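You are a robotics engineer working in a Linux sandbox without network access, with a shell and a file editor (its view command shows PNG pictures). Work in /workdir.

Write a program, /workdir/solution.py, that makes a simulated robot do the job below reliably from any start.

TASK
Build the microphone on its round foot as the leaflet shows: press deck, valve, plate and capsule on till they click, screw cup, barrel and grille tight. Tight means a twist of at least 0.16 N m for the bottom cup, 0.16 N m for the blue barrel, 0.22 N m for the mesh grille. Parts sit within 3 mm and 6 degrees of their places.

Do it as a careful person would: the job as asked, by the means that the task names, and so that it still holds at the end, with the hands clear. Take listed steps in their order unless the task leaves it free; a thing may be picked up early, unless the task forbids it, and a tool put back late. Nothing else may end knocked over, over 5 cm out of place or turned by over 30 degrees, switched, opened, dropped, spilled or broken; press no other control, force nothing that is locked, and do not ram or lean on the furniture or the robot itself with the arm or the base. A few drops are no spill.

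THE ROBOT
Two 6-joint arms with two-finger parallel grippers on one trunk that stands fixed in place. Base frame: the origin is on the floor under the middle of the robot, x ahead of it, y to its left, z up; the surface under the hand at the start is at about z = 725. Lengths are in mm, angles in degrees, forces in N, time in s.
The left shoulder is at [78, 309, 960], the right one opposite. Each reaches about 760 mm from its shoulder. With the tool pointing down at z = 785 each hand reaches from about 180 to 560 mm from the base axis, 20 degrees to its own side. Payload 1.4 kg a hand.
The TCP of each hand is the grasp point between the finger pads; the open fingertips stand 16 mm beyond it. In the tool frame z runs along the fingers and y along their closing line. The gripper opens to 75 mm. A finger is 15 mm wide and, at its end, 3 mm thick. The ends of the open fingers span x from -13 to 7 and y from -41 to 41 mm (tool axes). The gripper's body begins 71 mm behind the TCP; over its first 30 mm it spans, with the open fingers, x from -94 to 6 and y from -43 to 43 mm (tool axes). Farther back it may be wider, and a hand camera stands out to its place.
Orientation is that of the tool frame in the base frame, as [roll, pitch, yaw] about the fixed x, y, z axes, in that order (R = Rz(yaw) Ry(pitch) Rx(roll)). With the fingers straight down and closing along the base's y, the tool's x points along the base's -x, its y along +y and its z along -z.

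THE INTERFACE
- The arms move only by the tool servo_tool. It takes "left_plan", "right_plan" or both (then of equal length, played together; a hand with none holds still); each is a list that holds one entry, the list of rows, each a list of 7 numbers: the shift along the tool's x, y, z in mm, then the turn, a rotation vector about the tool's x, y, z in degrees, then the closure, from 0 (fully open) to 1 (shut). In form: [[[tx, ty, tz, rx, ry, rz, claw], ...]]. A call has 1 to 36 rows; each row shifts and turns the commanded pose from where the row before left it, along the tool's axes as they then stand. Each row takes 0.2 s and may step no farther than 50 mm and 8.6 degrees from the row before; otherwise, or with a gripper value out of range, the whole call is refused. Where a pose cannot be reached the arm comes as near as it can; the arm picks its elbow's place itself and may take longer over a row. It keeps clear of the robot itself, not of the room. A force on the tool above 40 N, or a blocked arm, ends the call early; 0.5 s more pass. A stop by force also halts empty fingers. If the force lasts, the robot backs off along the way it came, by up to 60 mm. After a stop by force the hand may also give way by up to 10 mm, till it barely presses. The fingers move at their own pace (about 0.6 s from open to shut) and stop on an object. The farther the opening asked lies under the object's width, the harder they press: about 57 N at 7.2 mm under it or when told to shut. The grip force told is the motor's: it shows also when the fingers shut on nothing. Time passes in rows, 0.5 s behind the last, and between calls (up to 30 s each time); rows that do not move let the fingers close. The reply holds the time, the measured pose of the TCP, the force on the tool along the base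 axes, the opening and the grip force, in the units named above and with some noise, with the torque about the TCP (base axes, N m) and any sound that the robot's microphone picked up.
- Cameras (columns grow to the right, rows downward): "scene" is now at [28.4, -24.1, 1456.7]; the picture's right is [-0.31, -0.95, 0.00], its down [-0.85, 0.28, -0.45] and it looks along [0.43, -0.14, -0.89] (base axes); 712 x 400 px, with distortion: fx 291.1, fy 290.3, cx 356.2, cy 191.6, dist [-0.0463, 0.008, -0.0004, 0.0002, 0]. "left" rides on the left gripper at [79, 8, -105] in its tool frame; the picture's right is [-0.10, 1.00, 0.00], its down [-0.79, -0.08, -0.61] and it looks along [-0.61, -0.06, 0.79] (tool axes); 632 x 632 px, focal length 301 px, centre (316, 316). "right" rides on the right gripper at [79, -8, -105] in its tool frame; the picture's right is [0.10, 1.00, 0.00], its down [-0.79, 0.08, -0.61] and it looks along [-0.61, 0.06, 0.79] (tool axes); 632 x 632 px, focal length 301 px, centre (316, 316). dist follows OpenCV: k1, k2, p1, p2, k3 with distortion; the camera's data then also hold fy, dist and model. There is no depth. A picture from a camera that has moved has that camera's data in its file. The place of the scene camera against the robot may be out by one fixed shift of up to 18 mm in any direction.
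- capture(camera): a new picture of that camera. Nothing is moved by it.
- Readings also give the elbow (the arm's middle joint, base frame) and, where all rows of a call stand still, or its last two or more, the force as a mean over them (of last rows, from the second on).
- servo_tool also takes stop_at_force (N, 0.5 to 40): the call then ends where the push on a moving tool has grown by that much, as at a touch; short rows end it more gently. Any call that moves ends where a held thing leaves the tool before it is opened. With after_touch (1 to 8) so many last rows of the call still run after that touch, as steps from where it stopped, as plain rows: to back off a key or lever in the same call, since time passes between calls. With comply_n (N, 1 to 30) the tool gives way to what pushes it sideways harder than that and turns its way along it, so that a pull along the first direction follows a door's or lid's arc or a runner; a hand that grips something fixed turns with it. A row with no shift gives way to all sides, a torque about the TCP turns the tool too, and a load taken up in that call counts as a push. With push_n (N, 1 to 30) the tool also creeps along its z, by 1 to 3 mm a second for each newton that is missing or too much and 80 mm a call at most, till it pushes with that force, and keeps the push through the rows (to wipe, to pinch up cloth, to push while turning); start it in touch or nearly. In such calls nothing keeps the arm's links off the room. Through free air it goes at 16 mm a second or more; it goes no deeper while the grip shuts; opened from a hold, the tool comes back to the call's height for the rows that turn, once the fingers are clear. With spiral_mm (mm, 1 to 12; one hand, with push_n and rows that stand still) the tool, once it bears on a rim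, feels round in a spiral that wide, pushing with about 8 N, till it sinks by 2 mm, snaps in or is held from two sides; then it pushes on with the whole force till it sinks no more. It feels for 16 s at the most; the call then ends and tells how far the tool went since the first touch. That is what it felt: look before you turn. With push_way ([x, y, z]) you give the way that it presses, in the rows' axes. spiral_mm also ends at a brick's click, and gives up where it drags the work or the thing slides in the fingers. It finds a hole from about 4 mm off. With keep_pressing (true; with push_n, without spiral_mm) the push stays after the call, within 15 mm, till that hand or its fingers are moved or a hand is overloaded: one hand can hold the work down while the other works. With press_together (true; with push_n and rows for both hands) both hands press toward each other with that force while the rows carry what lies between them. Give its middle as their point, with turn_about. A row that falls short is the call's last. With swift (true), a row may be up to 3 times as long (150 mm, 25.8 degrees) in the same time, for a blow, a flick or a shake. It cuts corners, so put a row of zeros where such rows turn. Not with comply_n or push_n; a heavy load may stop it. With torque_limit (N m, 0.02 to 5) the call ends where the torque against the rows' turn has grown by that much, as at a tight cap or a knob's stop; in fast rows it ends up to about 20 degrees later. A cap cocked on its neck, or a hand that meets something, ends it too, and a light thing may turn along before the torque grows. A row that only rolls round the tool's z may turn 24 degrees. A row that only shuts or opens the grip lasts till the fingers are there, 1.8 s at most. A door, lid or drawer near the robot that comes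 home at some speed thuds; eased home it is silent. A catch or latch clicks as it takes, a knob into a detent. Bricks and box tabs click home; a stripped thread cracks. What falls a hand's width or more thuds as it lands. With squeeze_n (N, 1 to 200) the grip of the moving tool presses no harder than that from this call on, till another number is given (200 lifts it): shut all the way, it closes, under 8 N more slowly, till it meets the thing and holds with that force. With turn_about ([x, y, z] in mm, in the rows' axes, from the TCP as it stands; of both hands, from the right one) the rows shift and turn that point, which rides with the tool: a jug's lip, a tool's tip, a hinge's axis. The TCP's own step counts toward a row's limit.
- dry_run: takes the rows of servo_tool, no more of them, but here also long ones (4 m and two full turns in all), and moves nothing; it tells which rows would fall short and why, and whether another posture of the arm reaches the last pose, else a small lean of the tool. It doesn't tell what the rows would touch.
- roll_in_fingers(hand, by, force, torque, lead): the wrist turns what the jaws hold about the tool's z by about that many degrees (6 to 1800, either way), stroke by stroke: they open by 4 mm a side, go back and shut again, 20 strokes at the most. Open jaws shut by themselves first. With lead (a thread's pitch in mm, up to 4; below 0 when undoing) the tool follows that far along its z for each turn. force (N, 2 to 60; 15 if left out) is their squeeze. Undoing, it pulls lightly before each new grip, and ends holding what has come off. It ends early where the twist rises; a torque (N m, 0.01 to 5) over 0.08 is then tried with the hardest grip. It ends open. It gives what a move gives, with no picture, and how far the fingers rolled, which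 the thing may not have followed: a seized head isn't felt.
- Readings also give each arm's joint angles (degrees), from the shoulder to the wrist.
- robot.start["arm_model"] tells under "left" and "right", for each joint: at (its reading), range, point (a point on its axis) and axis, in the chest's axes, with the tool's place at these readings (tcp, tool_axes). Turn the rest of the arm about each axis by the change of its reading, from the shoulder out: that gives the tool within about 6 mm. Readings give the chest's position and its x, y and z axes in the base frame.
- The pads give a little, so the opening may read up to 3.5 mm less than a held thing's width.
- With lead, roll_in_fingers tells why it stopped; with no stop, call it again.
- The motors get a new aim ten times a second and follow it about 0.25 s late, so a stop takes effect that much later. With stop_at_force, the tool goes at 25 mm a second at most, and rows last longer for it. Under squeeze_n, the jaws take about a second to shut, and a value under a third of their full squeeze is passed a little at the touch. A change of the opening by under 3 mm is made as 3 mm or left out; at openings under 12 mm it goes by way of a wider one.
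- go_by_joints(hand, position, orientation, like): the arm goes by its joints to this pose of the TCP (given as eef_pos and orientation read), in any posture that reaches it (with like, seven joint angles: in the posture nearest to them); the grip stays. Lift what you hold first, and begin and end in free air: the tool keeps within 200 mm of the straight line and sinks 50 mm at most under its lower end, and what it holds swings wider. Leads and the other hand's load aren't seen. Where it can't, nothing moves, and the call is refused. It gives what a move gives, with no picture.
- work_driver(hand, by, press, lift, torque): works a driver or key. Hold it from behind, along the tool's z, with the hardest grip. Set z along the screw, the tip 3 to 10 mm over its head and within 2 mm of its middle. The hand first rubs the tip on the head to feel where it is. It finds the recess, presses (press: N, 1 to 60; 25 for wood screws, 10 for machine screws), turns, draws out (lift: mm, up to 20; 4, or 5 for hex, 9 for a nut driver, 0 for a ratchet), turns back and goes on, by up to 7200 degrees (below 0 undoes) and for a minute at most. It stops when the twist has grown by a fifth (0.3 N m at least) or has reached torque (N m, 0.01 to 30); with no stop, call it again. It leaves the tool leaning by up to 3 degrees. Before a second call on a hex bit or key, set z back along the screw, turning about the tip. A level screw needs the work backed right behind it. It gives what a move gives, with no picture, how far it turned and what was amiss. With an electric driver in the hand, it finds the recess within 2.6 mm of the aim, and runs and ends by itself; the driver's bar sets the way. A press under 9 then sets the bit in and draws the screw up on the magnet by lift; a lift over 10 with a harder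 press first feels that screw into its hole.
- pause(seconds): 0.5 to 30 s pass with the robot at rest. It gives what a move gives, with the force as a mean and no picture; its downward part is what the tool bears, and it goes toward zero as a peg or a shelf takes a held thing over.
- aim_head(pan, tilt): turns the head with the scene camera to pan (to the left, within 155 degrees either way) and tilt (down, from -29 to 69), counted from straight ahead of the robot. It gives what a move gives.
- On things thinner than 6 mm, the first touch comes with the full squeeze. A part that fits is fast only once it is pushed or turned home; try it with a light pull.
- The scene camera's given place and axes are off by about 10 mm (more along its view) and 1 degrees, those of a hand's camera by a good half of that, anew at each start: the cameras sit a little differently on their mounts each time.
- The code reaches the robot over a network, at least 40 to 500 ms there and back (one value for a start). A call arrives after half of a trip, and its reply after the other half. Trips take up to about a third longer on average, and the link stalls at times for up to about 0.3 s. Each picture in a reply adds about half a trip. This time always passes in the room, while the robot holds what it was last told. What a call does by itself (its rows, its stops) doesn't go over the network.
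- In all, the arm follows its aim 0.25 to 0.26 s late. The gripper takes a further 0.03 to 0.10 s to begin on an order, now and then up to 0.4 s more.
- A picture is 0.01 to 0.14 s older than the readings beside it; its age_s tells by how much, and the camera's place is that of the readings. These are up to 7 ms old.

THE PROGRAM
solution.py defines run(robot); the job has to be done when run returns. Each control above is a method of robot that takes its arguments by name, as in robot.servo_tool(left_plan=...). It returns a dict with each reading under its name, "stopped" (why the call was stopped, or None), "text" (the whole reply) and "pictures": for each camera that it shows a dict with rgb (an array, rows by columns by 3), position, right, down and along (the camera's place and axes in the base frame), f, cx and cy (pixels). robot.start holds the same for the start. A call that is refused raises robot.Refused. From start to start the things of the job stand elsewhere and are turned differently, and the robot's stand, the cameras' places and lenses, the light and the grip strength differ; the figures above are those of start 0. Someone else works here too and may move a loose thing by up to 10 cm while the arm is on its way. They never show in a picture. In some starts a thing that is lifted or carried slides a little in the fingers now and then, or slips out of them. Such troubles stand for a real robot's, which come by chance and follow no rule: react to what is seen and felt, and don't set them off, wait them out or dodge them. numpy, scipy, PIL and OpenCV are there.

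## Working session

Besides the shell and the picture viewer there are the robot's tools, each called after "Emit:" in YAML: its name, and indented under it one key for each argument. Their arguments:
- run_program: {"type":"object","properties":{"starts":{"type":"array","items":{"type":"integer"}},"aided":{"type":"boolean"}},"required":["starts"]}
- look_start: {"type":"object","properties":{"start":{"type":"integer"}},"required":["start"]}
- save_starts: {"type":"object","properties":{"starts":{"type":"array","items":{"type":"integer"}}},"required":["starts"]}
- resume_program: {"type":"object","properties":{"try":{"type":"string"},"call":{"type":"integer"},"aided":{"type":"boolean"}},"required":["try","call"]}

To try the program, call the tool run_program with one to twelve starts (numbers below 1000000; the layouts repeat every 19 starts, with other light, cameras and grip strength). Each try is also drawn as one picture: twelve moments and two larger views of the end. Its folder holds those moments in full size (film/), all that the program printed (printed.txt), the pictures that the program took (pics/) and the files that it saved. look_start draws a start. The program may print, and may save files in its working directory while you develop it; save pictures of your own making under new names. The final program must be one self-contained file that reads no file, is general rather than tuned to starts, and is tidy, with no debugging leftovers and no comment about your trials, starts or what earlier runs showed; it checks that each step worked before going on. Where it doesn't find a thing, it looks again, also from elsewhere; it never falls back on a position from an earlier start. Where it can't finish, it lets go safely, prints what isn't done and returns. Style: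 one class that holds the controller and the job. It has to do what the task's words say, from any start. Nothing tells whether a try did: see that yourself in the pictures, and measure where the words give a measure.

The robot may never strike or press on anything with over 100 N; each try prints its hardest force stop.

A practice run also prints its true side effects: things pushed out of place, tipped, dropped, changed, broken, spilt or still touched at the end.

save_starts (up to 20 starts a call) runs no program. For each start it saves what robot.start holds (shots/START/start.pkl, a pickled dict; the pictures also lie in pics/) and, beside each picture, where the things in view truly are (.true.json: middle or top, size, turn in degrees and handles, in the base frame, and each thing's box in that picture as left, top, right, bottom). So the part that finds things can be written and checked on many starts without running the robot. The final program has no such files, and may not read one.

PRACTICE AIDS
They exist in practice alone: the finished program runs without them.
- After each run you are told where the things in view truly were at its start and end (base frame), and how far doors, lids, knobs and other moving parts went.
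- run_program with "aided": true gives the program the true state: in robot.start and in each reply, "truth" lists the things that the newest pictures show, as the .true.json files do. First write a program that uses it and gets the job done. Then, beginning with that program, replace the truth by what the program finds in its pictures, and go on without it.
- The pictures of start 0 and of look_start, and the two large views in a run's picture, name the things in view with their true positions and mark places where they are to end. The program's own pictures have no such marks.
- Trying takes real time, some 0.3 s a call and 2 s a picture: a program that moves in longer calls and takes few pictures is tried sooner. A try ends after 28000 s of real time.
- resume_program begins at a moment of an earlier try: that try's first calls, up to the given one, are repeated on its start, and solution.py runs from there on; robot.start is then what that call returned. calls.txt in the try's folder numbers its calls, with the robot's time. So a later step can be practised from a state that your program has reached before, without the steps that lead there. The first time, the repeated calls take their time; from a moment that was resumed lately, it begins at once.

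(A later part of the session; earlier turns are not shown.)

```bash
cd /workdir; cat src/m_est.py src/m_find.py
```

```text
class MicrophoneBuilder:
    """The controller of both arms, and the job."""

    def __init__(self, robot):
        self.robot = robot
        self.arms = {hand: Record(slot=30 * k, errors=np.zeros((5, 6)), q=np.zeros(6), motors=np.zeros(6), way=np.zeros(6),
                                  closure=0.0, held=None, load=0.0, load_point=(0, 0, 0), in_step=False,
                                  blue=np.float32([110, 140, 160]))
                     for k, hand in enumerate(HANDS)}
        self.fitted, self.fallen, self.fast, self.pins = [], set(), False, 0
        self.random = np.random.default_rng(0)
        self.start_filter()
        self.read(robot.start)
        for arm in self.arms.values():
            arm.aim = arm.motors

    # ------------------------------------------------------------ where the arms and things truly are

    def start_filter(self):
        """Each arm's errors: its base, joint zeros, joint sag, camera mount and what changes with the posture.

        Together they leave the TCP near its reading over the table; the left arm fixes the base frame."""
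        sigmas = []
        for free in (0.001, 1):
            sigmas += [25, 25, 15, *(RAD * np.array([0.7, 0.7, free])), 0.6 * free, 0.7, 0.9, 2.8, 2.3, 2.3,
                       0.001, 0.05, 0.1, 0.3, 0.3, 0.3, 5, 5, 8, *[0.65 * RAD] * 3, *np.sqrt(DRIFT.diagonal())]
        self.things, self.cov = {}, np.diag(np.square(sigmas))
        for hand, sigma in zip(HANDS, ([0.5, 0.5, 3.5], [4.5, 7, 3.5])):
            T = tool_pose(hand, (400, SHOULDERS[hand][1] / 2, 785))
            rows = (adjoint(inv(frame(p=T[:3, 3]))) @ self.tool_rows(hand, inverse(hand, T)))[:3]
            self.correct(rows, np.diag(np.power(sigma, -2.0)), np.zeros(3))

    def read(self, reply):
        self.reply = reply
        self.listen(reply)
        for hand, arm in self.arms.items():
            T = frame(Rotation.from_euler("xyz", reply[hand + "_orientation"], degrees=True).as_matrix(),
                      reply[hand + "_eef_pos"])
            motors = inverse(hand, T, reach=np.inf)
            self.fade_drift(hand, np.exp(-np.abs(motors - arm.motors).max() / 15))
            arm.motors, arm.q = motors, arm.q.clip(motors - BACKLASH, motors + BACKLASH)
            arm.width, arm.force = reply[hand + "_gripper_width"], np.array(reply[hand + "_force"])

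    def listen(self, reply):
        """Notes the snap of a part that clicks home, and the pop of one that comes off again."""
        heard = reply.get("heard", "")
        self.fast = (self.fast or "snap" in heard or "click" in heard) and heard.rfind("pop") <= heard.rfind("snap")

    def fade_drift(self, hand, kept):
        arm = self.arms[hand]
        k = slice(arm.slot + 24, arm.slot + 30)
        arm.errors[4] *= kept
        self.cov[k] *= kept
        self.cov[:, k] *= kept
        self.cov[k, k] += (1 - kept ** 2) * DRIFT

    def base(self, hand):
        return frame(p=SHOULDERS[hand]) @ nudge(self.arms[hand].errors[0]) @ frame(p=-SHOULDERS[hand])

    def bent(self, hand, q):
        """By how much the links stand off the joint readings."""
        arm = self.arms[hand]
        levers = sag_levers(hand, q) * (1 + max(arm.load, 0) / 10)
        return arm.errors[1] + (SAG + arm.errors[2]) * levers + 0.12 * np.tanh(levers / 0.14) * [0, 0, 0, 1, 1, 1]

    def tool(self, hand, q=None):
        q = self.arms[hand].q if q is None else q
        return self.base(hand) @ forward(hand, q + self.bent(hand, q)) @ nudge(self.arms[hand].errors[4])

    def joints_for(self, hand, T):
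        """The joint readings at which the tool truly has the pose T."""
        errors = self.arms[hand].errors
        q = inverse(hand, inv(self.base(hand)) @ T @ inv(nudge(errors[4])))
        return q - self.bent(hand, q - errors[1])

    def pose(self, name):
        if name in HANDS:
            return self.tool(name)
        thing = self.things[name]
        return self.pose(thing.holder) @ thing.pose if thing.holder else thing.pose

    def middle(self, name):
        return apply(self.pose(name), self.things[name].middle)

    def camera(self, view):
        return self.tool(view.hand, view.q[view.hand]) @ MOUNTS[view.hand] @ nudge(self.arms[view.hand].errors[3])

    def tool_rows(self, hand, q):
        """How the tool's true pose depends on the filter's state."""
        rows, k = np.zeros((6, len(self.cov))), self.arms[hand].slot
        joints = twists(hand, q + self.bent(hand, q)).T * RAD
        rows[:, k:k + 18] = np.hstack([adjoint(frame(p=SHOULDERS[hand])), joints, joints * sag_levers(hand, q)])
        rows[:, k + 24:k + 30] = adjoint(self.tool(hand, q))
        return rows

    def pose_rows(self, name, q):
        """How the pose of a thing or hand depends on the filter's state."""
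        if name in HANDS:
            return self.tool_rows(name, q[name])
        thing = self.things[name]
        rows = self.pose_rows(thing.holder, q) if thing.holder else np.zeros((6, len(self.cov)))
        rows[:, thing.slot:thing.slot + 6] += adjoint(self.pose(name))
        return rows

    def set_thing(self, name, pose, covariance, holder=None):
        """Starts the estimate of a thing afresh, in the frame of what holds it: a hand, the foot or nothing."""
        if name not in self.things:
            self.things[name] = Record(slot=len(self.cov), **vars(model_of(name)))
            self.cov = np.pad(self.cov, (0, 6))
        thing = self.things[name]
        thing.pose, thing.holder, thing.lost = pose, holder, False
        self.cov[thing.slot:thing.slot + 6] = self.cov[:, thing.slot:thing.slot + 6] = 0
        self.add_doubt(name, covariance)

    def add_doubt(self, name, covariance):
        k = slice(self.things[name].slot, self.things[name].slot + 6)
        counts = np.array([1, 1, 1, 1, 1, name not in ROUND])
        self.cov[k, k] += covariance * np.outer(counts, counts)

    def correct(self, rows, information, pull):
        """A Kalman update, in information form, from a measurement of the rows."""
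        shared = self.cov @ rows.T
        gain = shared @ np.linalg.inv(np.eye(len(rows)) + information @ rows @ shared)
        self.cov -= gain @ information @ shared.T
        self.cov = (self.cov + self.cov.T) / 2
        self.shift_state(gain @ pull)
        return gain @ pull

    def shift_state(self, step):
        for arm in self.arms.values():
            arm.errors += step[arm.slot:arm.slot + 30].reshape(5, 6)
        for thing in self.things.values():
            thing.pose = thing.pose @ nudge(step[thing.slot:thing.slot + 6])

    # ------------------------------------------------------------ looking

    def view_of(self, hand, picture):
        view = make_view(picture["rgb"], picture["f"], np.array([picture["cx"], picture["cy"]]) - 0.5)
        view.hand, view.q = hand, {h: arm.q for h, arm in self.arms.items()}
        view.grippers = {h: gripper(arm.width) for h, arm in self.arms.items()}
        return view

    def photograph(self, hand):
        reply = self.robot.capture(camera=hand)
        self.listen(reply)
        return self.view_of(hand, reply["pictures"][hand])

    def blockers(self, view, name):
        """All that may stand in front of a thing, with poses in the camera's frame."""
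        back = inv(self.camera(view))
        return ([(view.grippers[h], back @ self.tool(h, view.q[h])) for h in HANDS if h != name]
                + [(t.shape, back @ self.pose(n)) for n, t in self.things.items()
                   if n not in (name, "board") and not t.lost])

    def as_seen(self, view, name):
        """A thing's pose in the camera's frame, and how that depends on the filter's state."""
        camera, k = self.camera(view), self.arms[view.hand].slot
        rows = self.pose_rows(name, view.q) - self.pose_rows(view.hand, view.q)
        rows[:, k + 18:k + 24] -= adjoint(camera)
        pose = self.tool(name, view.q[name]) if name in HANDS else self.pose(name)
        return inv(camera) @ pose, adjoint(inv(pose)) @ rows

    def compare(self, view, name, doubt=0):
        """Matches a thing, or the camera's own fingers, near its estimate; None if too little is in view."""
        seen, rows = self.as_seen(view, name)
        shape = view.grippers[name] if name in HANDS else self.things[name].shape
        blockers = self.blockers(view, name)
        points = visible_edges(view, shape, seen, blockers)[0]
        if len(points) < 20:
            return None
        floor = model_doubt(seen, points)
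        prior = rows @ self.cov @ rows.T + floor + doubt
        fit = match(view, shape, seen, prior, blockers)
        return fit and Record(rows=rows, floor=floor, prior=prior, **vars(fit))

    def observe(self, view, name, least=0.3):
        """Learns from a thing's match if that is good, and tells whether it is."""
        fit = self.compare(view, name)
        if not fit or fit.score < (0.6 if name in HANDS else least) or fit.surprise > 25:
            return False
        soften = np.linalg.inv(np.eye(6) + fit.information @ fit.floor)
        self.correct(fit.rows, soften @ fit.information, soften @ (fit.information + np.linalg.inv(fit.prior)) @ fit.x)
        view.found[name] = fit.score
        return True

    def find_fingers(self, views):
        """The first measure of a camera's place on its hand; it is least sure along the view."""
        hand, tries = views[0].hand, []
        mount = self.arms[hand].errors[3]
        for view in views:
            for mount[2] in (-18, -9, 0, 9, 18):
                tries.append((self.compare(view, hand).score, mount[2], view))
        _, mount[2], view = max(tries, key=lambda entry: entry[0])
        self.observe(view, hand)

    def revisit(self, view):
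        """Makes an earlier picture usable: what changes with the posture is unknown for it."""
        self.fade_drift(view.hand, 0)
        return view

    def pixels_of(self, view, points):
        """The pixels of points given in the base frame, and whether the camera sees them past its own hand."""
        back = inv(self.camera(view))
        seen, own = apply(back, points), back @ self.tool(view.hand, view.q[view.hand])
        free = in_picture(view, seen)
        free[free] = ~hidden(view.grippers[view.hand], apply(inv(own), seen[free]), inv(own)[:3, 3])
        return np.clip(project(view, seen) + 0.5, 0, 2 * view.centre).astype(int), free

    def rim_offsets(self, view, reach):
        """How far out the blue ends at points of the board's rim, and how that depends on the filter's state."""
        points, directions = SHAPES["board"][0].edges[::4, :3], SHAPES["board"][0].edges[::4, 3:6]
        outward = np.cross(directions, UP)
        outward *= np.sign((outward * points).sum(1))[:, None]
        probes = points[:, None] + np.linspace(-reach, reach, 24)[:, None] * outward[:, None]
        pixels, free = self.pixels_of(view, apply(self.pose("board"), probes))
        offsets = (2 * view.blue[pixels[..., 1], pixels[..., 0]].mean(1) - 1) * reach
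        seen, rows = self.as_seen(view, "board")
        slopes = pixel_slopes(view, seen, points, edge_normals(apply(seen, points), directions @ seen[:3, :3].T))
        gain = (slopes[:, :3] * outward).sum(1)
        k = free.all(1) & (np.abs(gain) > 0.4)
        return offsets[k], slopes[k] / gain[k, None] @ rows

    def find_board(self, views):
        """Finds the blue board, whose rim gives the first calibration of both arms."""
        grid = np.stack(np.meshgrid(np.arange(200, 850, 5), np.arange(-550, 500, 5), TABLE_Z, indexing="ij"), -1)[:, :, 0]
        votes = np.zeros(grid.shape[:2])
        for view in views:
            self.observe(view, view.hand)
            blue = cv2.blur(blueness(view.rgb), (3, 3))
            view.blue = (blue / np.median(np.r_[blue[blue > 0.03], 0.2]) * 4 - 0.5).clip(0, 1)
            pixels, free = self.pixels_of(view, grid)
            votes += (2 * view.blue[pixels[..., 1], pixels[..., 0]] - 1) * free
        fits = cv2.blur(np.tanh(votes), (136, 60), borderType=cv2.BORDER_CONSTANT)
        if fits.max() < 0.4:
            return False
        self.set_thing("board", frame(p=grid.reshape(-1, 3)[fits.argmax()]), spread([15, 15, 0], [0, 0, 1.5]))
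        prior, step = self.cov, np.zeros(len(self.cov))
        for reach in np.repeat([45, 25, 14, 8, 5], 3):
            offsets, rows = map(np.concatenate, zip(*(self.rim_offsets(view, reach) for view in views)))
            weighted = rows.T * (1 - (offsets / reach) ** 2) ** 2 / ((0.3 * reach) ** 2 + offsets ** 2)
            self.shift_state(-step)
            self.cov = prior.copy()
            step = self.correct(np.eye(len(step)), weighted @ rows, weighted @ (offsets + rows @ step))
        return True

    def cover(self, view, shape, pose):
        """Leaves what a shape covers in a view out of searches."""
        seen = inv(self.camera(view)) @ pose
        for body in shape:
            points = apply(seen, body_points(body))
            pixels = project(view, points[points[:, 2] > 10]).clip(-3000, 3000).astype(np.int32)
            if len(pixels) > 2 and not body.clear:
                cv2.fillConvexPoly(view.open, cv2.convexHull(pixels), 0)
                cv2.polylines(view.open, [cv2.convexHull(pixels)], True, 0, 3)

    def prepare(self, view, name):
        """Marks the pixels that may show a thing: they have its colours and show nothing known."""
        view.open = np.pad(np.ones((2 * view.centre - 9).astype(int)[::-1], np.uint8), 5)
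        for hand in HANDS:
            self.cover(view, view.grippers[hand], self.tool(hand, view.q[hand]))
        for other, thing in self.things.items():
            if other not in (name, "board") and not thing.lost:
                self.cover(view, thing.shape, self.pose(other))
        rim = apply(inv(self.camera(view)) @ self.pose("board"), SHAPES["board"][0].edges[:, :3] + [[[0, 0, 0]], [[0, 0, -12]]])
        for u, v in project(view, rim[in_picture(view, rim)]).astype(int).tolist():
            cv2.circle(view.open, (u, v), 4, 0, -1)
        if view.hues is None:
            smooth = cv2.blur(view.rgb, (3, 3)).astype(np.float32) + 10
            pixels, free = self.pixels_of(view, apply(self.pose("board"), np.mgrid[-140:141:20, -330:331:20, 12:13].T))
            board = smooth[pixels[free][:, 1], pixels[free][:, 0]]
            arm = self.arms[view.hand]
            arm.blue = np.median(board, 0) if len(board) > 40 else arm.blue
            view.hues = np.log(smooth / arm.blue) @ np.float32([[1, 0, 0], [-1, -1, 1], [0, 1, 0]])
        view.odds = mesh_odds(view) if name == "grille" else colour_odds(view, LOOKS[name][0])

    def at_rest(self, name, states):
        """Resting poses from x, y, heading, tilt, roll and the tip over the board's edge; and which are near that edge."""
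        thing, board = model_of(name), self.pose("board")
        x, y, yaw, tilt, roll, tip = states.T
        local = apply(inv(board), np.c_[x, y, 0 * x])[:, :2]
        beyond = np.abs(local) - [150, 340]
        outward = heading(np.sign(local) * (beyond == beyond.max(1)[:, None])) + heading(board[:3, 0])
        at_edge = np.abs(beyond.max(1)) < thing.radius
        R = (turn("z", outward) @ turn("y", tip.clip(0, 50) * at_edge) @ turn("z", yaw - outward)
             @ turn("x", tilt) @ turn("z", roll * (tilt == 90) * (name == "deck")))
        poses = frame(R, np.c_[x, y, 0 * x] - R @ thing.middle)
        hull = apply(inv(board) @ poses, thing.hull)
        floor = 12 * (1 - (np.abs(hull[..., :2]) - [150, 340]).max(-1) / 2).clip(0, 1)
        return rise((floor - hull[..., 2]).max(1)) @ poses, at_edge

    def likeliest(self, name, views, spots):
        """The resting pose near the spots that fits the views best, found by rounds of random tries."""
        random, thing = self.random, model_of(name)
        tilts = LOOKS[name][1] + LOOKS[name][2] * (name in self.fallen)
        for view in views:
            self.prepare(view, name)
        backs = [inv(self.camera(view)) for view in views]
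        evidence, count, window = -1, 0.3, (int(0.6 * thing.radius) + 30 * (name == "ring") + 5,) * 2
        for view, back in zip(views, backs):
            pixels = pixel_indices(view, apply(back, spots))
            evidence += np.log(cv2.blur(view.odds * view.open, window)[pixels] + 0.02) * view.open[pixels]
            count += view.open[pixels]
        odds, n = np.exp(2.5 * evidence / count), 6000
        states = np.c_[spots[random.choice(len(spots), n, p=odds / odds.sum()), :2] + random.normal(0, 5, (n, 2)),
                       random.uniform(0, 360, n), random.choice(tilts, n), random.uniform(0, 360, n),
                       random.uniform(-45, 45, n)]
        for stage, size in enumerate((5, 3, 2, 1.5, 1, 0.7, 0)):
            poses, at_edge = self.at_rest(name, states)
            edges, edge_weight, colour, colour_weight = sum(
                template_scores(view, name, back @ poses, 2.5 if stage < 3 else 1) for view, back in zip(views, backs))
            scores = edges / (edge_weight + 0.3) + 0.25 * colour / (colour_weight + 0.3) - 0.015 * at_edge * (states[:, 5] > 0)
            order = np.argsort(-scores)
            if not size:
                pose = poses[order[0]]
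                firm = pose[2, 2] > 0.999 and not at_edge[order[0]] and name not in ("valve", "card")
                doubt = ([2.5, 2.5, 0.4], [0.5, 0.5, 4]) if firm else ([3, 3, 2], 5)
                return Record(pose=pose, doubt=level_spread(pose, thing.middle, *doubt), score=scores[order[0]])
            kinds = np.unique(np.round(states[order, :4] / [14, 14, 90, 30]), axis=0, return_index=True)[1]
            best = states[order[np.sort(kinds)[:100 // 2 ** stage + 3]]]
            tries = random.normal(0, size, (1200 // len(best), *best.shape)) * ([1, 1, 0, 0, 0, 0] + np.array([0, 0, 70, 0, 70, 70]) / thing.radius)
            states = np.r_[best, (best + tries).reshape(-1, 6)]

    def spots(self, around=(0, 0), reach=np.inf):
        """Points over the board and the table in front of it."""
        x, y = self.pose("board")[:2, 3]
        spots = np.mgrid[196:x + 140:6, y - 375:y + 376:6, TABLE_Z + 23:TABLE_Z + 24].reshape(3, -1).T
        distances = length(spots[:, :2] - around[:2])
        return spots[distances < reach + distances.min()]

    def find(self, name, views):
        """Searches the views for a thing; True if one of them confirms it."""
        found = self.likeliest(name, views, self.spots())
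        self.set_thing(name, found.pose, found.doubt)
        self.last_score = found.score
        near = sorted(views, key=lambda view: length(self.middle(name) - self.camera(view)[:3, 3]))[:6]
        self.things[name].lost = not any([self.observe(self.revisit(view), name) for view in near]) or found.score < 0.15
        return not self.things[name].lost

    def reconsider(self, view, name):
        """Takes up a pose near by that fits a close view clearly better than the estimate; True if there is one."""
        thing, back, old = self.things[name], inv(self.camera(view)), self.pose(name)
        rival = self.likeliest(name, [view], self.spots(self.middle(name), 125))
        fit = match(view, thing.shape, back @ rival.pose, rival.doubt, self.blockers(view, name))
        self.rival = rival.score, fit and fit.score
        if not fit or rival.score < 0.15 or fit.score < view.found.get(name, 0.23) + 0.07:
            return False
        self.set_thing(name, rival.pose @ nudge(fit.x), rival.doubt)
        self.observe(view, name)
        self.pins = 0
        return length(apply(self.pose(name) - old, thing.middle)) > 8 or lean(self.pose(name)[:3, 2], old[:3, 2]) > 12

    def check_pins(self, view):
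        """Turns the estimate of a lying valve end for end if its pins show at the other end; True if so."""
        thing = self.things["valve"]
        self.pins += pin_evidence(view, inv(self.camera(view)) @ self.pose("valve")) * (thing.pose[2, 2] < 0.7)
        if self.pins >= 0:
            return False
        self.pins, pose = -self.pins, thing.pose @ frame(turn("x", 180), (0, 0, 38.2))
        self.set_thing("valve", pose, level_spread(pose, thing.middle, 2, 3))
        self.observe(view, "valve")
        return True
```

```bash
cd /workdir; cat src/n_move.py src/o_plan.py
```

```text
    # ------------------------------------------------------------ keeping clear

    def balls(self, hand, q, width):
        """The middles and radii of balls that cover the arm; the fingers' come first."""
        frames = [self.base(hand) @ T for T in link_frames(hand, q + self.bent(hand, q))]
        finger = FINGER_BALLS + [0, width / 2, 0, 0]
        local = np.vstack([finger, finger * [1, -1, 1, 1], HAND_BALLS])
        middles = [apply(frames[-1], local[:, :3])] + [apply(frames[k], np.array([p])) for k, p, _ in ARM_BALLS]
        return np.concatenate(middles, -2), np.r_[local[:, 3], [radius for _, _, radius in ARM_BALLS]]

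    def room_at(self, points, skip=(), limit=85):
        """The distance of points from the table, its surroundings and all things that aren't held."""
        room = np.minimum(points[..., 2] - TABLE_Z, shape_distance(SURROUNDINGS, points, limit))
        low, high = points.reshape(-1, 3).min(0), points.reshape(-1, 3).max(0)
        for name, thing in self.things.items():
            if name in skip or thing.holder in HANDS or thing.lost:
                continue
            middle = self.middle(name)
            if length(middle - middle.clip(low, high)) < limit + thing.radius:
                distance = shape_distance(thing.shape, apply(inv(self.pose(name)), points), limit)
                room = np.minimum(room, distance - 1.5 * (name != "board"))
        return room

    def clearance(self, hand, q, width, skip=(), carried=None):
        """How far the arm, and points that ride on the tool, are from all obstacles at each posture."""
        room, reachable = np.full(q.shape[:-1], -50.0), joint_room(q) > 3
        if reachable.any():
            middles, radii = self.balls(hand, q[reachable], width)
            if carried is not None:
                middles = np.concatenate([middles, apply(self.tool(hand, q[reachable]), carried)], -2)
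                radii = np.r_[radii, np.zeros(len(carried))]
            room[reachable] = np.minimum((self.room_at(middles, skip) - radii).min(-1), 30)
        return room

    def apart(self, hand, q, other_q):
        """How near the arm comes to the other arm, at each of its postures."""
        own, own_radii = self.balls(hand, q, 75)
        other, other_radii = self.balls(OTHER[hand], other_q, 75)
        distances = length(own[..., None, :] - other.reshape(-1, 3)) - own_radii[:, None]
        return (distances - np.resize(other_radii, distances.shape[-1])).min((-1, -2))

    def route(self, hand, goal, width):
        """A short path of postures to the goal; it goes round the other arm only while that holds something."""
        arm, other = self.arms[hand], self.arms[OTHER[hand]]
        carried = apply(self.things[arm.held].pose, self.things[arm.held].skin) if arm.held else None
        random = np.random.default_rng(0)
        lift = np.array([0, -1, 0.2, 0.5, 0, 0])
        choices = [np.array([arm.q, goal])]
        for k in range(400):
            shares = [[0.5], [0, 1], [0.2, 0.8]][k % 3]
            vias = [arm.q + share * (goal - arm.q) + lift * random.uniform(0, 35)
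                    + random.normal(0, [1, 1, 1.2, 1.5, 0.5, 1]) * random.uniform(0, 18) for share in shares]
            choices.append(np.array([arm.q, *np.clip(vias, LIMITS[0] + 6, LIMITS[1] - 6), goal]))
        choices.sort(key=lambda corners: length(np.diff(corners, axis=0) * [1, 1, 1, 0.7, 0.5, 0.3]).sum())
        best, best_margin = None, -np.inf
        for corners in choices:
            path = fill(corners, 3)
            room = self.clearance(hand, path, width, carried=carried)
            if other.held:
                room = np.minimum(room, self.apart(hand, path, other.q) - ARMS_APART + 22)
            gone = np.cumsum(np.r_[0, length(np.diff(self.tool(hand, path)[:, :3, 3], axis=0))])
            wanted = np.minimum(np.minimum(room[0] + gone / 6, room[-1] + (gone[-1] - gone) / 6) - 2, 22)
            if (room - wanted).min() > best_margin:
                best, best_margin = path, (room - wanted).min()
            if best_margin >= 0:
                break
        if best_margin < -8:
            raise RuntimeError(f"the {hand} hand finds no clear way")
        return best

    # ------------------------------------------------------------ moving

    def send(self, hand, aims, still=0, **options):
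        """Leads the commanded pose through joint aims; False if the robot stopped or fell short."""
        arm, rows = self.arms[hand], []
        poses = forward(hand, np.vstack([arm.aim, *aims]))
        for start, end in zip(poses, poses[1:]):
            step = gap(start, end) / [1, 1, 1, RAD, RAD, RAD]
            n = int(max(length(step[:3]) / 49.5, length(step[3:]) / 8.5)) + 1
            rows += [[*(step.reshape(2, 3) @ T[:3, :3] / n).ravel().tolist(), arm.closure]
                     for T in blend(start, end, np.arange(n) / n)]
        rows += [[0, 0, 0, 0, 0, 0, arm.closure]] * still
        arm.aim = aims[-1] if len(aims) else arm.aim
        for k in range(0, len(rows), 36):
            self.read(self.robot.servo_tool(**{hand + "_plan": [rows[k:k + 36]]}, **options))
            halted = bool(self.reply["stopped"]) or "out of reach" in self.reply["text"]
            if halted:
                arm.aim, arm.way, arm.in_step = arm.motors, np.zeros(6), False
            if arm.held and arm.width < 0.5 * arm.held_width - 0.2:
                self.note_loss(hand)
            if halted:
                return False
        return True

    def get_in_step(self, hand):
        """Rows only change the commanded pose, so after a stop it is set outright, in free air."""
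        arm = self.arms[hand]
        aim = arm.q + self.lead(hand, arm.q, np.zeros(6))
        T = forward(hand, aim)
        angles = Rotation.from_matrix(T[:3, :3]).as_euler("xyz", degrees=True)
        try:
            self.read(self.robot.go_by_joints(hand=hand, position=T[:3, 3].tolist(), orientation=angles.tolist(),
                                              like=self.reply[hand + "_joint angles"]))
        except self.robot.Refused:
            return
        arm.aim, arm.way, arm.in_step = aim, np.zeros(6), True

    def lead(self, hand, q, way):
        """How far the aim has to lead the soft joints to bear the load and to keep them sliding a way."""
        arm = self.arms[hand]
        bearing = joint_torques(hand, q, arm.load_point, UP * arm.load) / STIFFNESS
        friction = FRICTION + 0.13 * np.abs(bearing) * (arm.load > 0)
        return bearing + friction * way + np.eye(6)[1] * (0.013 * max(q[1], 0) * way[1] - 0.28)

    def follow(self, hand, path, still=0, smoothly=True, loads=None, **options):
        """Moves along postures; smoothly keeps what the aims stand off their usual lead at the start."""
        arm, aims, last = self.arms[hand], [], self.arms[hand].q
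        bias = (arm.aim - arm.q - self.lead(hand, arm.q, arm.way)).clip(-0.4, 0.4) * smoothly
        for k, q in enumerate(path):
            moves = np.abs(q - last) > 0.1
            arm.way, last = np.where(moves, np.sign(q - last), arm.way), np.where(moves, q, last)
            arm.load, bias = arm.load if loads is None else loads[k], bias * np.where(moves, 0.5, 1)
            aims.append(q + bias + self.lead(hand, q, arm.way))
            arm.q = np.where(np.abs(q - path[-1]) > 0.7, q, arm.q)
        return self.send(hand, aims, still, **options)

    def make_way(self, hand, path):
        """Sends the other arm to its rest if it stands in the way."""
        other = OTHER[hand]
        if not self.arms[other].held and self.apart(hand, path[::2], self.arms[other].q).min() < ARMS_APART:
            self.follow(other, paced(other, self.route(other, REST[other], self.arms[other].width), 45))

    def travel(self, hand, goal, opening=None):
        """Goes to a posture through free air, with the other arm out of the way."""
        arm = self.arms[hand]
        for _ in range(2):
            if not arm.in_step:
                self.get_in_step(hand)
            path = self.route(hand, goal, max(arm.width, opening or 0))
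            self.make_way(hand, path)
            if opening is not None:
                arm.closure = 1 - opening / 75
            if self.follow(hand, paced(hand, path, 45), still=2, smoothly=False):
                return True
            self.line(hand, rise(25) @ self.tool(hand))
        raise RuntimeError(f"the {hand} hand is held up on its way")

    def line(self, hand, T, step=20, still=2, **options):
        """Moves the tool straight to a pose, in rows of about a step."""
        start = self.tool(hand)
        n = int(max(length(gap(start, T)[:3]) / 5, length(gap(start, T)[3:]) / RAD / 2)) + 2
        path = self.joints_for(hand, blend(start, T, np.linspace(0, 1, n)))
        path = path[np.minimum.accumulate(joint_room(path)) > 1]
        return len(path) > 1 and self.follow(hand, paced(hand, path, step), still, **options)

    def step_joints(self, hand, steps):
        """Turns some joints a little; the others stay stuck in their friction."""
        arm = self.arms[hand]
        way = np.where(steps != 0, np.sign(steps), arm.way)
        slack, arm.way = 0.9 * (self.lead(hand, arm.q, way) - self.lead(hand, arm.q, arm.way)), way
        return self.send(hand, [arm.aim + slack + steps], still=2)

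    def corrections(self, hand, T, point, dipping):
        """The joint steps toward a pose, sparing the jerky joints, and how far off the point is without them.

        When dipping, the shoulder's step is still to come, and what it will make good isn't counted."""
        here = self.tool(hand)
        about = adjoint(frame(p=-apply(here, point)))
        weights = np.r_[1, 1, 1 if dipping else 0.7, 1.1 / RAD, 1.1 / RAD, 0.8 / RAD]
        slopes = weights[:, None] * (about @ twists(hand, self.arms[hand].q).T * RAD)
        miss = weights * np.r_[apply(T - here, point), gap(here, T)[3:]]
        options = []
        for used in np.ndindex(2, 2, 2):
            used = np.r_[used, 1, 1, 1] + np.eye(6)[1] * dipping > 0
            steps = np.linalg.lstsq(slopes * used, miss, rcond=1e-3)[0] * used
            options.append((length(miss - slopes @ steps) ** 2 + JERKINESS ** 2 @ used, steps))
        steps = min(options, key=lambda option: option[0])[1]
        left = miss - slopes[:, 1] * steps[1] * dipping
        return steps, max(length(left[:3]), length(left[3:]) / 2.5)

    def settle(self, hand, T, within, point=np.zeros(3), tries=6, dipping=False):
        """Brings a point of the tool to where it would be at the pose, unless it is blocked; gives the steps left."""
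        arm = self.arms[hand]
        for k in range(tries + 1):
            steps, miss = self.corrections(hand, T, point, dipping)
            blocked = np.abs(arm.aim - arm.motors - self.lead(hand, arm.q, arm.way)).max() > 2.5
            if k == tries or miss < within * (1 + k / 8) or blocked:
                return steps
            steps[1] *= not dipping
            self.step_joints(hand, 0.9 * steps.clip(-3, 3) * (np.abs(steps) > [0.1, 0.1, 0.1, 0.07, 0.1, 0.5]))

    def dip(self, hand, T, point, beyond):
        """Lines up from just above a pose, then comes down on it by the shoulder alone, which keeps the line."""
        arm, reach = self.arms[hand], length((T[:3, 3] - SHOULDERS[hand])[:2])
        step = max(self.settle(hand, T, 0.45, point, 8, dipping=True)[1] + beyond / reach / RAD, 0.1)
        arm.way = np.eye(6)[1]
        start = arm.motors + self.lead(hand, arm.q, arm.way)
        self.send(hand, start + np.outer([0, 0.4, 0.7, 1], arm.way * step), still=2)

    def grip(self, hand, opening, squeeze=200):
        self.arms[hand].closure = float(np.clip(1 - opening / 75, 0, 1))
        self.send(hand, [], still=1, squeeze_n=squeeze)
        return self.arms[hand].width

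    # ------------------------------------------------------------ choosing grasps and places

    def strain(self, hand, tools, width, heights, skip=(), least=0.9):
        """How awkward it is to come down to each tool pose; infinite where it can't be done."""
        result = np.full(len(tools), np.inf)
        q = self.joints_for(hand, rise(np.array(heights, float))[:, None] @ tools)
        k = np.flatnonzero(joint_room(q).min(0) > 3)
        if len(k):
            q = q[:, k]
            room = self.clearance(hand, q, width, skip)
            tight = 2 * (3 - room[0]).clip(0) + (12 - room[-1]).clip(0)
            result[k] = np.where(room.min(0) > least, tight, np.inf) + (
                length(tools[k, :2, 3] - SHOULDERS[hand][:2]) / 25 + (15 - joint_room(q).min(0)).clip(0)
                + np.abs(q[0, :, 4]) / 12 + np.abs(q[0, :, 5]) / 25)
        return result

    def picks(self, name, pose):
        """The ways in which a hand can pinch a part at a pose, best first."""
        part, found = PARTS[name], []
        first = heading(pose[2, :3]) if name in ROUND or name == "deck" else 0
        spins = {"card": [0, 180], "capsule": [90, 270]}.get(name, first + np.arange(0, 360, 15))
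        kinds = np.array([(rank, *grip, slant, angle) for rank, grip in enumerate(part.grips)
                          for slant in np.arange(-135, 136, 7.5) for angle in spins])
        rank, height, depth, slant, angle = kinds.T
        grasps = spin(angle) @ rise(height) @ frame(turn("y", -slant) @ DOWN) @ rise(-depth)
        tools = pose @ grasps
        steep, slope = lean(-tools[:, :3, 2]), np.abs(lean(tools[:, :3, 1]) - 90)
        for hand in HANDS:
            k = np.flatnonzero((steep < 62) & (slope < 25))
            for cramped, spare in enumerate((22, 14, 9)):
                opening = min(75, part.width + spare)
                cost = self.strain(hand, tools[k], opening, (0, 10, 25, 55))
                cost += 4 * rank[k] + steep[k] / 6 + slope[k] / 2 + 5 * cramped
                found += [Record(hand=hand, grasp=grasps[i], kind=(hand, rank[i], slant[i]), slant=slant[i],
                                 opening=opening, cost=c) for i, c in zip(k, cost) if c < np.inf]
                k = k[cost == np.inf]
        return sorted(found, key=lambda pick: pick.cost)

    def place_of(self, name):
        """Where a part is on the stack, or is going to be."""
        if name in self.fitted:
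            return self.pose(name)
        return self.place_of(PARTS[name].on) @ frame(p=PARTS[name].seat) if PARTS[name].on else frame(p=self.site)

    def seats(self, name):
        """The poses that a part may take on the stack."""
        turns = np.arange(0, 360, 180 if name == "card" else 10)
        return self.place_of(PARTS[name].on) @ frame(p=PARTS[name].seat) @ spin(turns)

    def seat_strain(self, name, hand, grasp, least=0.9):
        part, tools = PARTS[name], self.seats(name) @ grasp
        return self.strain(hand, tools, part.width + 8, (0, part.entry, part.over + HEADROOM), (name,), least)

    def free_spots(self, name):
        """Points on the bare table in front of the board where a part has room."""
        radius = self.things[name].radius
        spots = np.mgrid[230:480:20, -340:341:20, TABLE_Z:TABLE_Z + 1].reshape(3, -1).T
        front = apply(inv(self.things["board"].pose), spots)[:, 0] < -150 - PARTS[name].width / 2 - 12
        spots = spots[front & (length(spots[:, :2] - self.site[:2]) > WORK_ROOM + radius)]
        room = np.min([length((spots - self.middle(n))[:, :2]) - t.radius for n, t in self.things.items()
                       if n not in (name, "board") and not t.lost], 0) - radius
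        return spots[room > 15], (45 - room[room > 15]).clip(0) / 3

    def plan(self, name, just_aside=False):
        """The best next move for a part: a pick, and where to put it down if it can't be fitted from there."""
        part = PARTS[name]
        picks = self.picks(name, self.pose(name))
        kinds = list({pick.kind: pick for pick in reversed(picks)}.values())
        kinds.sort(key=lambda pick: pick.cost)
        ready = [] if just_aside else [pick for pick in (kinds if name != "card" else picks)
                                       if abs(pick.slant) <= part.slant][:24]
        for pick in ready:
            pick.total = pick.cost + self.seat_strain(name, pick.hand, pick.grasp).min() + abs(pick.slant) / 10
        if ready and min(pick.total for pick in ready) < np.inf:
            return min(ready, key=lambda pick: pick.total), None
        return self.staging(name, kinds)

    def staging(self, name, picks):
        """A pick, and a pose on the table from which the part is better taken again."""
        part, (spots, crowding) = PARTS[name], self.free_spots(name)
        top = rise(part.grips[0][0] + part.grips[0][1]) @ frame(DOWN)
        upright = (frame(p=spots)[:, None] @ spin(np.arange(0, 360, 20))).reshape(-1, 4, 4)
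        after = np.min([self.strain(hand, upright @ top, part.width + 14, (5, 55), (name,)).reshape(len(spots), -1).min(1)
                        + min(self.seat_strain(name, hand, top).min(), 90) for hand in HANDS], 0) + crowding
        options = []
        if name != "valve" and name != "capsule":
            k = np.repeat(after <= np.sort(after)[:60].max(initial=0), 18)
            for pick in [pick for pick in picks if abs(pick.slant) <= 75][:14]:
                cost = self.strain(pick.hand, upright[k] @ pick.grasp, min(75, part.width + 14), (0, 25, 55), (name,))
                cost += np.repeat(after, 18)[k] + pick.cost + abs(pick.slant) / 10
                options.append((cost.min(initial=np.inf), pick, upright[k][cost.argmin()] if len(cost) else None))
        if options and min(cost for cost, _, _ in options) < np.inf:
            return min(options, key=lambda option: option[0])[1:]
        return self.laying(name, picks, spots, crowding)

    def laying(self, name, picks, spots, crowding):
        """A pick, and a pose in which the part lies so that a hand can turn it upright."""
        thing, options = self.things[name], []
        axis = self.pose(name)[:3, 2]
        flat = swing(axis, unit(axis * [1, 1, 0] + [1e-6, 0, 0]) - UP * (0.14 * (name == "capsule")))
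        lying = frame(flat @ self.pose(name)[:3, :3]) @ frame(p=-thing.middle)
        lying = rise(-apply(lying, thing.skin)[:, 2].min()) @ lying
        poses = (frame(p=spots)[:, None] @ spin(np.arange(0, 360, 30)) @ lying).reshape(-1, 4, 4)
        for pick in picks[:6]:
            cost = self.strain(pick.hand, poses @ pick.grasp, pick.opening, (0, 25, 55), (name,))
            cost += np.repeat(crowding, 12) + pick.cost
            for way in range(12):
                k = 12 * cost[way::12].argmin() + way
                options += [(cost[k], pick, poses[k])] * int(cost[k] < np.inf)
        best, kept = None, thing.pose
        for cost, pick, pose in sorted(options, key=lambda option: option[0])[:24]:
            thing.pose = pose
            cost += min((p.cost for p in self.picks(name, pose) if abs(p.slant) <= 52.5), default=200)
            if best is None or cost < best[0]:
                best = cost, pick, pose
        thing.pose = kept
        if best is None:
            raise RuntimeError(f"no hand can take the {name}")
        return best[1:]
```

```bash
cd /workdir; cat src/p_hand.py
```

```text
    # ------------------------------------------------------------ taking and putting down

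    def look(self, hand, *names):
        """Takes a picture, and learns from the named things and those near by."""
        view = self.photograph(hand)
        eye = self.camera(view)[:3, 3]
        self.observe(view, hand)
        others = [n for n, t in self.things.items() if n not in (*names, "board") and not (t.lost or t.holder)]
        for name in sorted(others, key=lambda n: length(self.middle(n) - eye))[:3]:
            self.observe(view, name, least=0.45)
        for name in names:
            self.observe(view, name)
            if self.things[name].holder != "foot":
                self.mind_slide(view, name)
        return view

    def mind_slide(self, view, name):
        """Follows a thing that fits the view clearly better some way off its estimate."""
        doubt = self.slide_doubt(name, 4, 8)
        fit = self.compare(view, name, doubt)
        if fit and fit.score > view.found.get(name, 0.3) + 0.08:
            self.add_doubt(name, doubt + np.outer(fit.x, fit.x))
            self.observe(view, name)

    def slide_doubt(self, name, shift, angle):
        """The covariance of a slide of a thing on its support, or between the fingers."""
        thing = self.things[name]
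        if thing.holder not in HANDS:
            return level_spread(self.pose(name), thing.middle, [shift, shift, 0], [0, 0, angle])
        to_thing = adjoint(inv(thing.pose))
        return to_thing @ spread(shift * np.array([1, 0.1, 1]), angle * np.array([0.2, 1, 0.3])) @ to_thing.T

    def loosen(self, name, shift, angle):
        self.add_doubt(name, self.slide_doubt(name, shift, angle))

    def sight(self, hand, name):
        """Measures a thing from near by; False if it turns out to lie quite otherwise than thought."""
        thing = self.things[name]
        self.loosen(name, 2 * (not thing.holder), 2)
        view = self.look(hand, name)
        moved = not thing.holder and self.reconsider(view, name)
        if name not in view.found and not thing.holder:
            thing.lost = True
            raise RuntimeError(f"the {name} isn't where it was")
        return not (name == "valve" and not thing.holder and self.check_pins(view) or moved)

    def approach(self, name, pick):
        """Comes close over a thing; False if that shows that the pick doesn't suit."""
        hand = pick.hand
        self.travel(hand, self.joints_for(hand, rise(55) @ self.pose(name) @ pick.grasp), pick.opening)
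        if not self.sight(hand, name):
            return False
        self.line(hand, rise(20) @ self.pose(name) @ pick.grasp)
        return self.sight(hand, name)

    def pinch(self, name, pick):
        hand, arm, part = pick.hand, self.arms[pick.hand], PARTS[name]
        self.line(hand, rise(5) @ self.pose(name) @ pick.grasp, step=12)
        self.settle(hand, rise(4) @ self.pose(name) @ pick.grasp, 2, tries=2)
        self.line(hand, self.pose(name) @ pick.grasp, step=4)
        self.settle(hand, self.pose(name) @ pick.grasp, 1)
        off = gap(np.eye(4), inv(self.tool(hand)) @ self.pose(name) @ pick.grasp)
        width = self.grip(hand, 0, part.squeeze)
        if not part.width - 5 < width < part.width + 3:
            self.let_go(hand, pick.opening)
            raise RuntimeError(f"the fingers missed the {name}")
        arm.taken_from = self.pose(name)
        self.set_thing(name, nudge(off * [1, 0, 1, 0, 1, 0]) @ inv(pick.grasp), np.zeros((6, 6)), hand)
        self.loosen(name, 1.2, 2)
        arm.held, arm.held_width, arm.load_point = name, width, np.zeros(3)

    def take(self, name, pick):
        self.pinch(name, pick)
        self.line(pick.hand, rise(55) @ self.tool(pick.hand))
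        if not self.check_hold(pick.hand):
            raise RuntimeError(f"the {name} doesn't lie right in the fingers")

    def check_hold(self, hand):
        """Measures how the held thing lies between the fingers; False if it isn't to be made out."""
        name = self.arms[hand].held
        for shift, angle in ((0.5, 1), (4, 10)):
            self.loosen(name, shift, angle)
            if name in self.look(hand, name).found:
                return True
        return False

    def note_loss(self, hand):
        """The fingers have shut on nothing: the thing has stayed in its fit, or has fallen."""
        arm = self.arms[hand]
        name, arm.held, arm.load = arm.held, None, 0
        if name != "foot" and self.is_in(name):
            self.hand_to_stack(name)
        else:
            self.set_thing(name, self.pose(name), spread(30, 30))
            self.things[name].lost = True
            self.fallen.add(name)
        raise RuntimeError(f"the {name} has slipped out of the fingers")

    def lean_on(self, hand, force):
        """Sets the downward force on the held part, from where the arm has got to."""
        arm = self.arms[hand]
        arm.load, arm.load_point = -force, self.things[arm.held].pose[:3, 3]
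        arm.way = np.sign(joint_torques(hand, arm.q, arm.load_point, -force * UP)) * [0, 1, 1, 0, 0, 0]
        change = arm.motors + self.lead(hand, arm.q, arm.way) - arm.aim
        n = int(np.abs(change).max() / 2) + 1
        return self.send(hand, [arm.aim + change * (k + 1) / n for k in range(n)])

    def let_go(self, hand, opening, height=45):
        """Opens the fingers and lifts them clear."""
        self.arms[hand].held, self.arms[hand].load = None, 0
        self.grip(hand, opening)
        self.line(hand, rise(height) @ self.tool(hand))

    def put_down(self, name, pose):
        hand, thing = self.things[name].holder, self.things[name]
        self.travel(hand, self.joints_for(hand, rise(40) @ pose @ inv(thing.pose)))
        self.check_hold(hand)
        self.line(hand, rise(8) @ pose @ inv(thing.pose))
        self.settle(hand, rise(7) @ pose @ inv(thing.pose), 2.5, tries=2)
        self.line(hand, rise(-4) @ pose @ inv(thing.pose), step=5)
        self.leave(name, pose)

    def leave(self, name, pose, doubt=2):
        """Lets go of a thing that has come to rest on the table about as meant."""
        hand, thing = self.things[name].holder, self.things[name]
        rest = frame(p=(self.middle(name) - apply(pose, thing.middle)) * [1, 1, 0]) @ pose
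        self.set_thing(name, rest, level_spread(rest, thing.middle, [doubt, doubt, 0.1], [0.1, 0.1, 3]))
        self.let_go(hand, min(75, PARTS[name].width + 16))
        self.sight(hand, name)

    # ------------------------------------------------------------ fitting parts

    def watch(self, hand, target, work):
        """Puts an idle hand where its camera sees a point from the side, clear of the other arm's postures."""
        arm, worker = self.arms[hand], OTHER[hand]
        toward = heading(target - SHOULDERS[hand])
        q = np.random.default_rng(0).uniform([toward - 70, -50, -30, -60, -75, -105], [toward + 70, 60, 75, 78, 75, 105],
                                             (40000, 6))
        q = np.vstack([arm.q, q[joint_room(q) > 8]])
        cameras = self.base(hand) @ forward(hand, q + arm.errors[1]) @ MOUNTS[hand]
        rays, own_ray = target - cameras[:, :3, 3], target - apply(self.tool(worker, work[0]), MOUNTS[worker][:3, 3])
        aside = lean(rays, cameras[:, :3, 2])
        cost = (length(rays) / 15 + (np.abs(lean(rays) - 100) - 10).clip(0) / 4 + np.abs(q - arm.q).max(1) / 25
                + 6 * np.cos((heading(rays) - heading(own_ray)) * RAD) ** 2 + (aside - 25).clip(0) / 3)
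        cost[0] -= 3
        order = np.flatnonzero((aside < 38) & (length(rays) < 400) & (length(rays) > 150))
        order = order[np.argsort(cost[order])]
        for group in np.array_split(order, len(order) // 60 + 1):
            group = group[self.apart(hand, q[group], work) > ARMS_APART]
            for k in group[self.clearance(hand, q[group], 75) > 25]:
                eye = cameras[k, :3, 3]
                probes = target + 28 * unit((eye - target) * [1, 1, 0]) + np.outer([-15, 0, 12], UP)
                hands = (inv(self.tool(hand, q[k])), 75), (inv(self.tool(worker, work[0])), self.arms[worker].width)
                if not any(hidden(gripper(width), apply(T, probes), apply(T, eye)).any() for T, width in hands):
                    with suppress(RuntimeError):
                        return k == 0 or self.travel(hand, q[k], 75)
        return self.travel(hand, REST[hand], 75)

    def look_at_work(self, name):
        """Measures a part against the stack with both cameras."""
        return any([name in self.look(hand, *self.fitted, name).found for hand in HANDS])

    def seat(self, name):
        """The seat that is nearest to the part's present pose."""
        seats = self.seats(name)
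        seat = seats[(seats[:, :3, 0] @ self.pose(name)[:3, 0]).argmax()]
        return seat if name == "card" else seat @ spin(heading((inv(seat) @ self.pose(name))[:3, 0]))

    def tool_at_seat(self, name, height):
        return self.seat(name) @ rise(height) @ inv(self.things[name].pose)

    def work_postures(self, name):
        """The easiest seat for the held part, and the arm's postures there, with those of a screw's stroke."""
        part, thing = PARTS[name], self.things[name]
        seats, strains = self.seats(name), self.seat_strain(name, thing.holder, inv(thing.pose), -3)
        for reach in range(STROKE // 10 if part.joint == "screw" else 0, -1, -1):
            costs = np.max([np.roll(strains, k) for k in range(reach + 1)], 0)
            if costs.min() < np.inf:
                seat, heights = seats[costs.argmin()], np.array([part.entry + 4, part.over + HEADROOM, 0])
                poses = np.r_[seat @ rise(heights), seat @ spin(np.linspace(-10 * reach, 0, reach // 3, endpoint=False))]
                return seat, self.joints_for(thing.holder, poses @ inv(thing.pose))
        raise RuntimeError(f"the {thing.holder} hand can't reach the seat of the {name}")

    def offset(self, name):
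        """How far a part is from its seat."""
        return self.pose(name)[:3, 3] - self.seat(name)[:3, 3]

    def is_in(self, name):
        """Whether a part has got past the rim of its fit."""
        return (PARTS[name].on in self.fitted and length(self.offset(name)[:2]) < 4.5
                and self.offset(name)[2] < PARTS[name].entry - 2.5)

    def bring(self, name):
        """Brings the held part over its seat, with the other hand's camera looking on."""
        part, thing, hand = PARTS[name], self.things[name], self.things[name].holder
        seat, work = self.work_postures(name)
        self.travel(hand, work[1])
        self.watch(OTHER[hand], apply(seat, UP * part.entry), work)
        self.loosen(name, 0.5, 1)
        self.loosen("foot", 1, 0)
        if part.over > part.entry + 8:
            self.look_at_work(name)
            self.line(hand, self.tool_at_seat(name, part.over + 5))
            self.look_at_work(name)
            self.settle(hand, self.tool_at_seat(name, part.over + 4), 1, thing.pose[:3, 3])

    def enter(self, name):
        """Lowers the held part into its fit; where it comes down on a rim, it is lifted and tried a little aside."""
        part, thing, hand = PARTS[name], self.things[name], self.things[name].holder
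        for shift in PECKS:
            self.look_at_work(name)
            self.line(hand, self.tool_at_seat(name, part.entry + 5), step=10)
            self.look_at_work(name)
            self.dip(hand, frame(p=shift) @ self.tool_at_seat(name, part.entry), thing.pose[:3, 3], 2.5)
            if self.is_in(name) or length((self.offset(name) - shift)[:2]) < 2:
                self.line(hand, self.tool_at_seat(name, part.entry - 7), step=3)
                for force in (4, 9)[:1 + (part.joint in ("click", "push"))]:
                    if not (self.fast or self.is_in(name)):
                        self.lean_on(hand, force)
                        self.wiggle(hand)
                if self.fast or self.is_in(name):
                    return
                self.lean_on(hand, 0)
            self.line(hand, self.tool_at_seat(name, part.entry + 8), step=10)
        raise RuntimeError(f"the {name} doesn't go in")

    def wiggle(self, hand):
        """Rocks the wrist gently all round."""
        arm, angles = self.arms[hand], np.arange(16) * np.pi / 4
        middle = arm.aim - self.lead(hand, arm.q, arm.way) + self.lead(hand, arm.q, arm.way * [1, 1, 1, 0, 0, 1])
        circle = np.c_[np.zeros((16, 3)), np.cos(angles), 1.2 * np.sin(angles), 0 * angles]
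        arm.way = arm.way * [1, 1, 1, 0, 0, 1]
        self.send(hand, [*(middle + circle * np.sin(np.linspace(0.6, 2.6, 16))[:, None] * 1.5), middle], still=1)

    def lower(self, name):
        """Slides a part that has entered down as far as it goes without force."""
        hand = self.things[name].holder
        self.line(hand, self.tool_at_seat(name, min(PARTS[name].thread, self.offset(name)[2] - 1)), step=6)
        self.lean_on(hand, 4)
        self.wiggle(hand)

    def press(self, name):
        """Presses harder and harder till the part clicks."""
        hand = self.things[name].holder
        for force in range(10, 35, 4):
            if not self.lean_on(hand, force) or self.fast and force > 20:
                break

    def push_on(self, name):
        """Pushes a part that grips all the way down, till it sinks no more."""
        hand = self.things[name].holder
        for _ in range(8):
            height = self.offset(name)[2]
            self.lean_on(hand, 10)
            self.wiggle(hand)
            if self.offset(name)[2] > height - 0.7:
                break

    def arc(self, name, way, height):
        """Postures that carry the held part's grasp round its axis, for a stroke or as far as the arm goes."""
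        hand = self.things[name].holder
        poses = self.seat(name) @ spin(way * np.r_[2, np.arange(7.5, STROKE + 1, 7.5)]) @ rise(height)
        path = self.joints_for(hand, poses @ inv(self.things[name].pose))
        free = (joint_room(path) > 5) & (self.apart(hand, path, self.arms[OTHER[hand]].q) > ARMS_APART - 15)
        return path[np.minimum.accumulate(free) | (np.arange(len(path)) == 0)]

    def screw(self, name):
        """Turns the held part stroke by stroke, till the twist rises and does so again at once in a new grip."""
        part, hand = PARTS[name], self.things[name].holder
        height, was_tight = min(self.offset(name)[2], part.thread), False
        for _ in range(24):
            self.lean_on(hand, 4)
            start = self.tool(hand)
            self.follow(hand, self.arc(name, -1, self.offset(name)[2]), still=1, torque_limit=part.twist)
            tight = "torque" in (self.reply["stopped"] or "")
            turned = (heading((inv(start) @ self.tool(hand))[:3, 0]) + 90) % 360 - 90
            self.stroke_done(name, turned)
            if tight and was_tight and turned < 30:
                self.fast = True
                return
            height, was_tight = max(height - PITCH * turned / 360, 0), tight
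            self.lean_on(hand, 0)
            self.grip(hand, part.width + 12)
            back = self.arc(name, 1, height)[:7 if tight else None]
            self.follow(hand, back, still=2)
            self.settle(hand, self.tool(hand, back[-1]), 1.2, tries=3)
            self.grip(hand, 0)

    def stroke_done(self, name, turned):
        pass

    def hand_to_stack(self, name):
        self.set_thing(name, inv(self.pose("foot")) @ self.pose(name), spread([0.7, 0.7, 2], [1.5, 1.5, 3]), "foot")

    def release(self, name):
        """Leaves a part on the stack and measures how it sits there."""
        hand, opening = self.things[name].holder, min(75, PARTS[name].width + 12)
        self.lean_on(hand, 0)
        self.hand_to_stack(name)
        self.let_go(hand, opening, 25)
        self.look_at_work(name)

    def retake(self, name):
        """Takes a part that is in its fit, but not home, straight from above."""
        picks = self.picks(name, self.pose(name))
        if not picks:
            raise RuntimeError(f"no hand can take the {name}")
        pick = min(picks, key=lambda pick: pick.cost + 2 * abs(pick.slant))
        self.approach(name, pick)
        self.pinch(name, pick)

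    def confirm(self, name):
        """Checks that a part is home; one that is fast there has its place for sure."""
        fastened = PARTS[name].joint in ("click", "screw")
        if length(self.offset(name)) > 2.8 or lean(self.pose(name)[:3, 2]) > 6 or fastened and not self.fast:
            raise RuntimeError(f"the {name} isn't home")
        if fastened:
            self.set_thing(name, inv(self.pose("foot")) @ self.seat(name), spread(0.15, [0.2, 0.2, 2]), "foot")
        self.fitted.append(name)

    def mount(self, name):
        """Fits a part, from wherever an earlier try has left it."""
        part, thing = PARTS[name], self.things[name]
        if thing.holder != "foot":
            if not thing.holder:
                self.fetch(name)
            self.bring(name)
            self.fast = False
            self.enter(name)
            if not self.fast:
                self.lower(name)
            if part.joint == "click" and not self.fast and lean(-self.tool(thing.holder)[:3, 2]) > 20:
                self.release(name)
        if thing.holder == "foot":
            self.retake(name)
        {"click": self.press, "screw": self.screw, "push": self.push_on, "drop": self.lower}[part.joint](name)
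        self.release(name)
        self.confirm(name)
```

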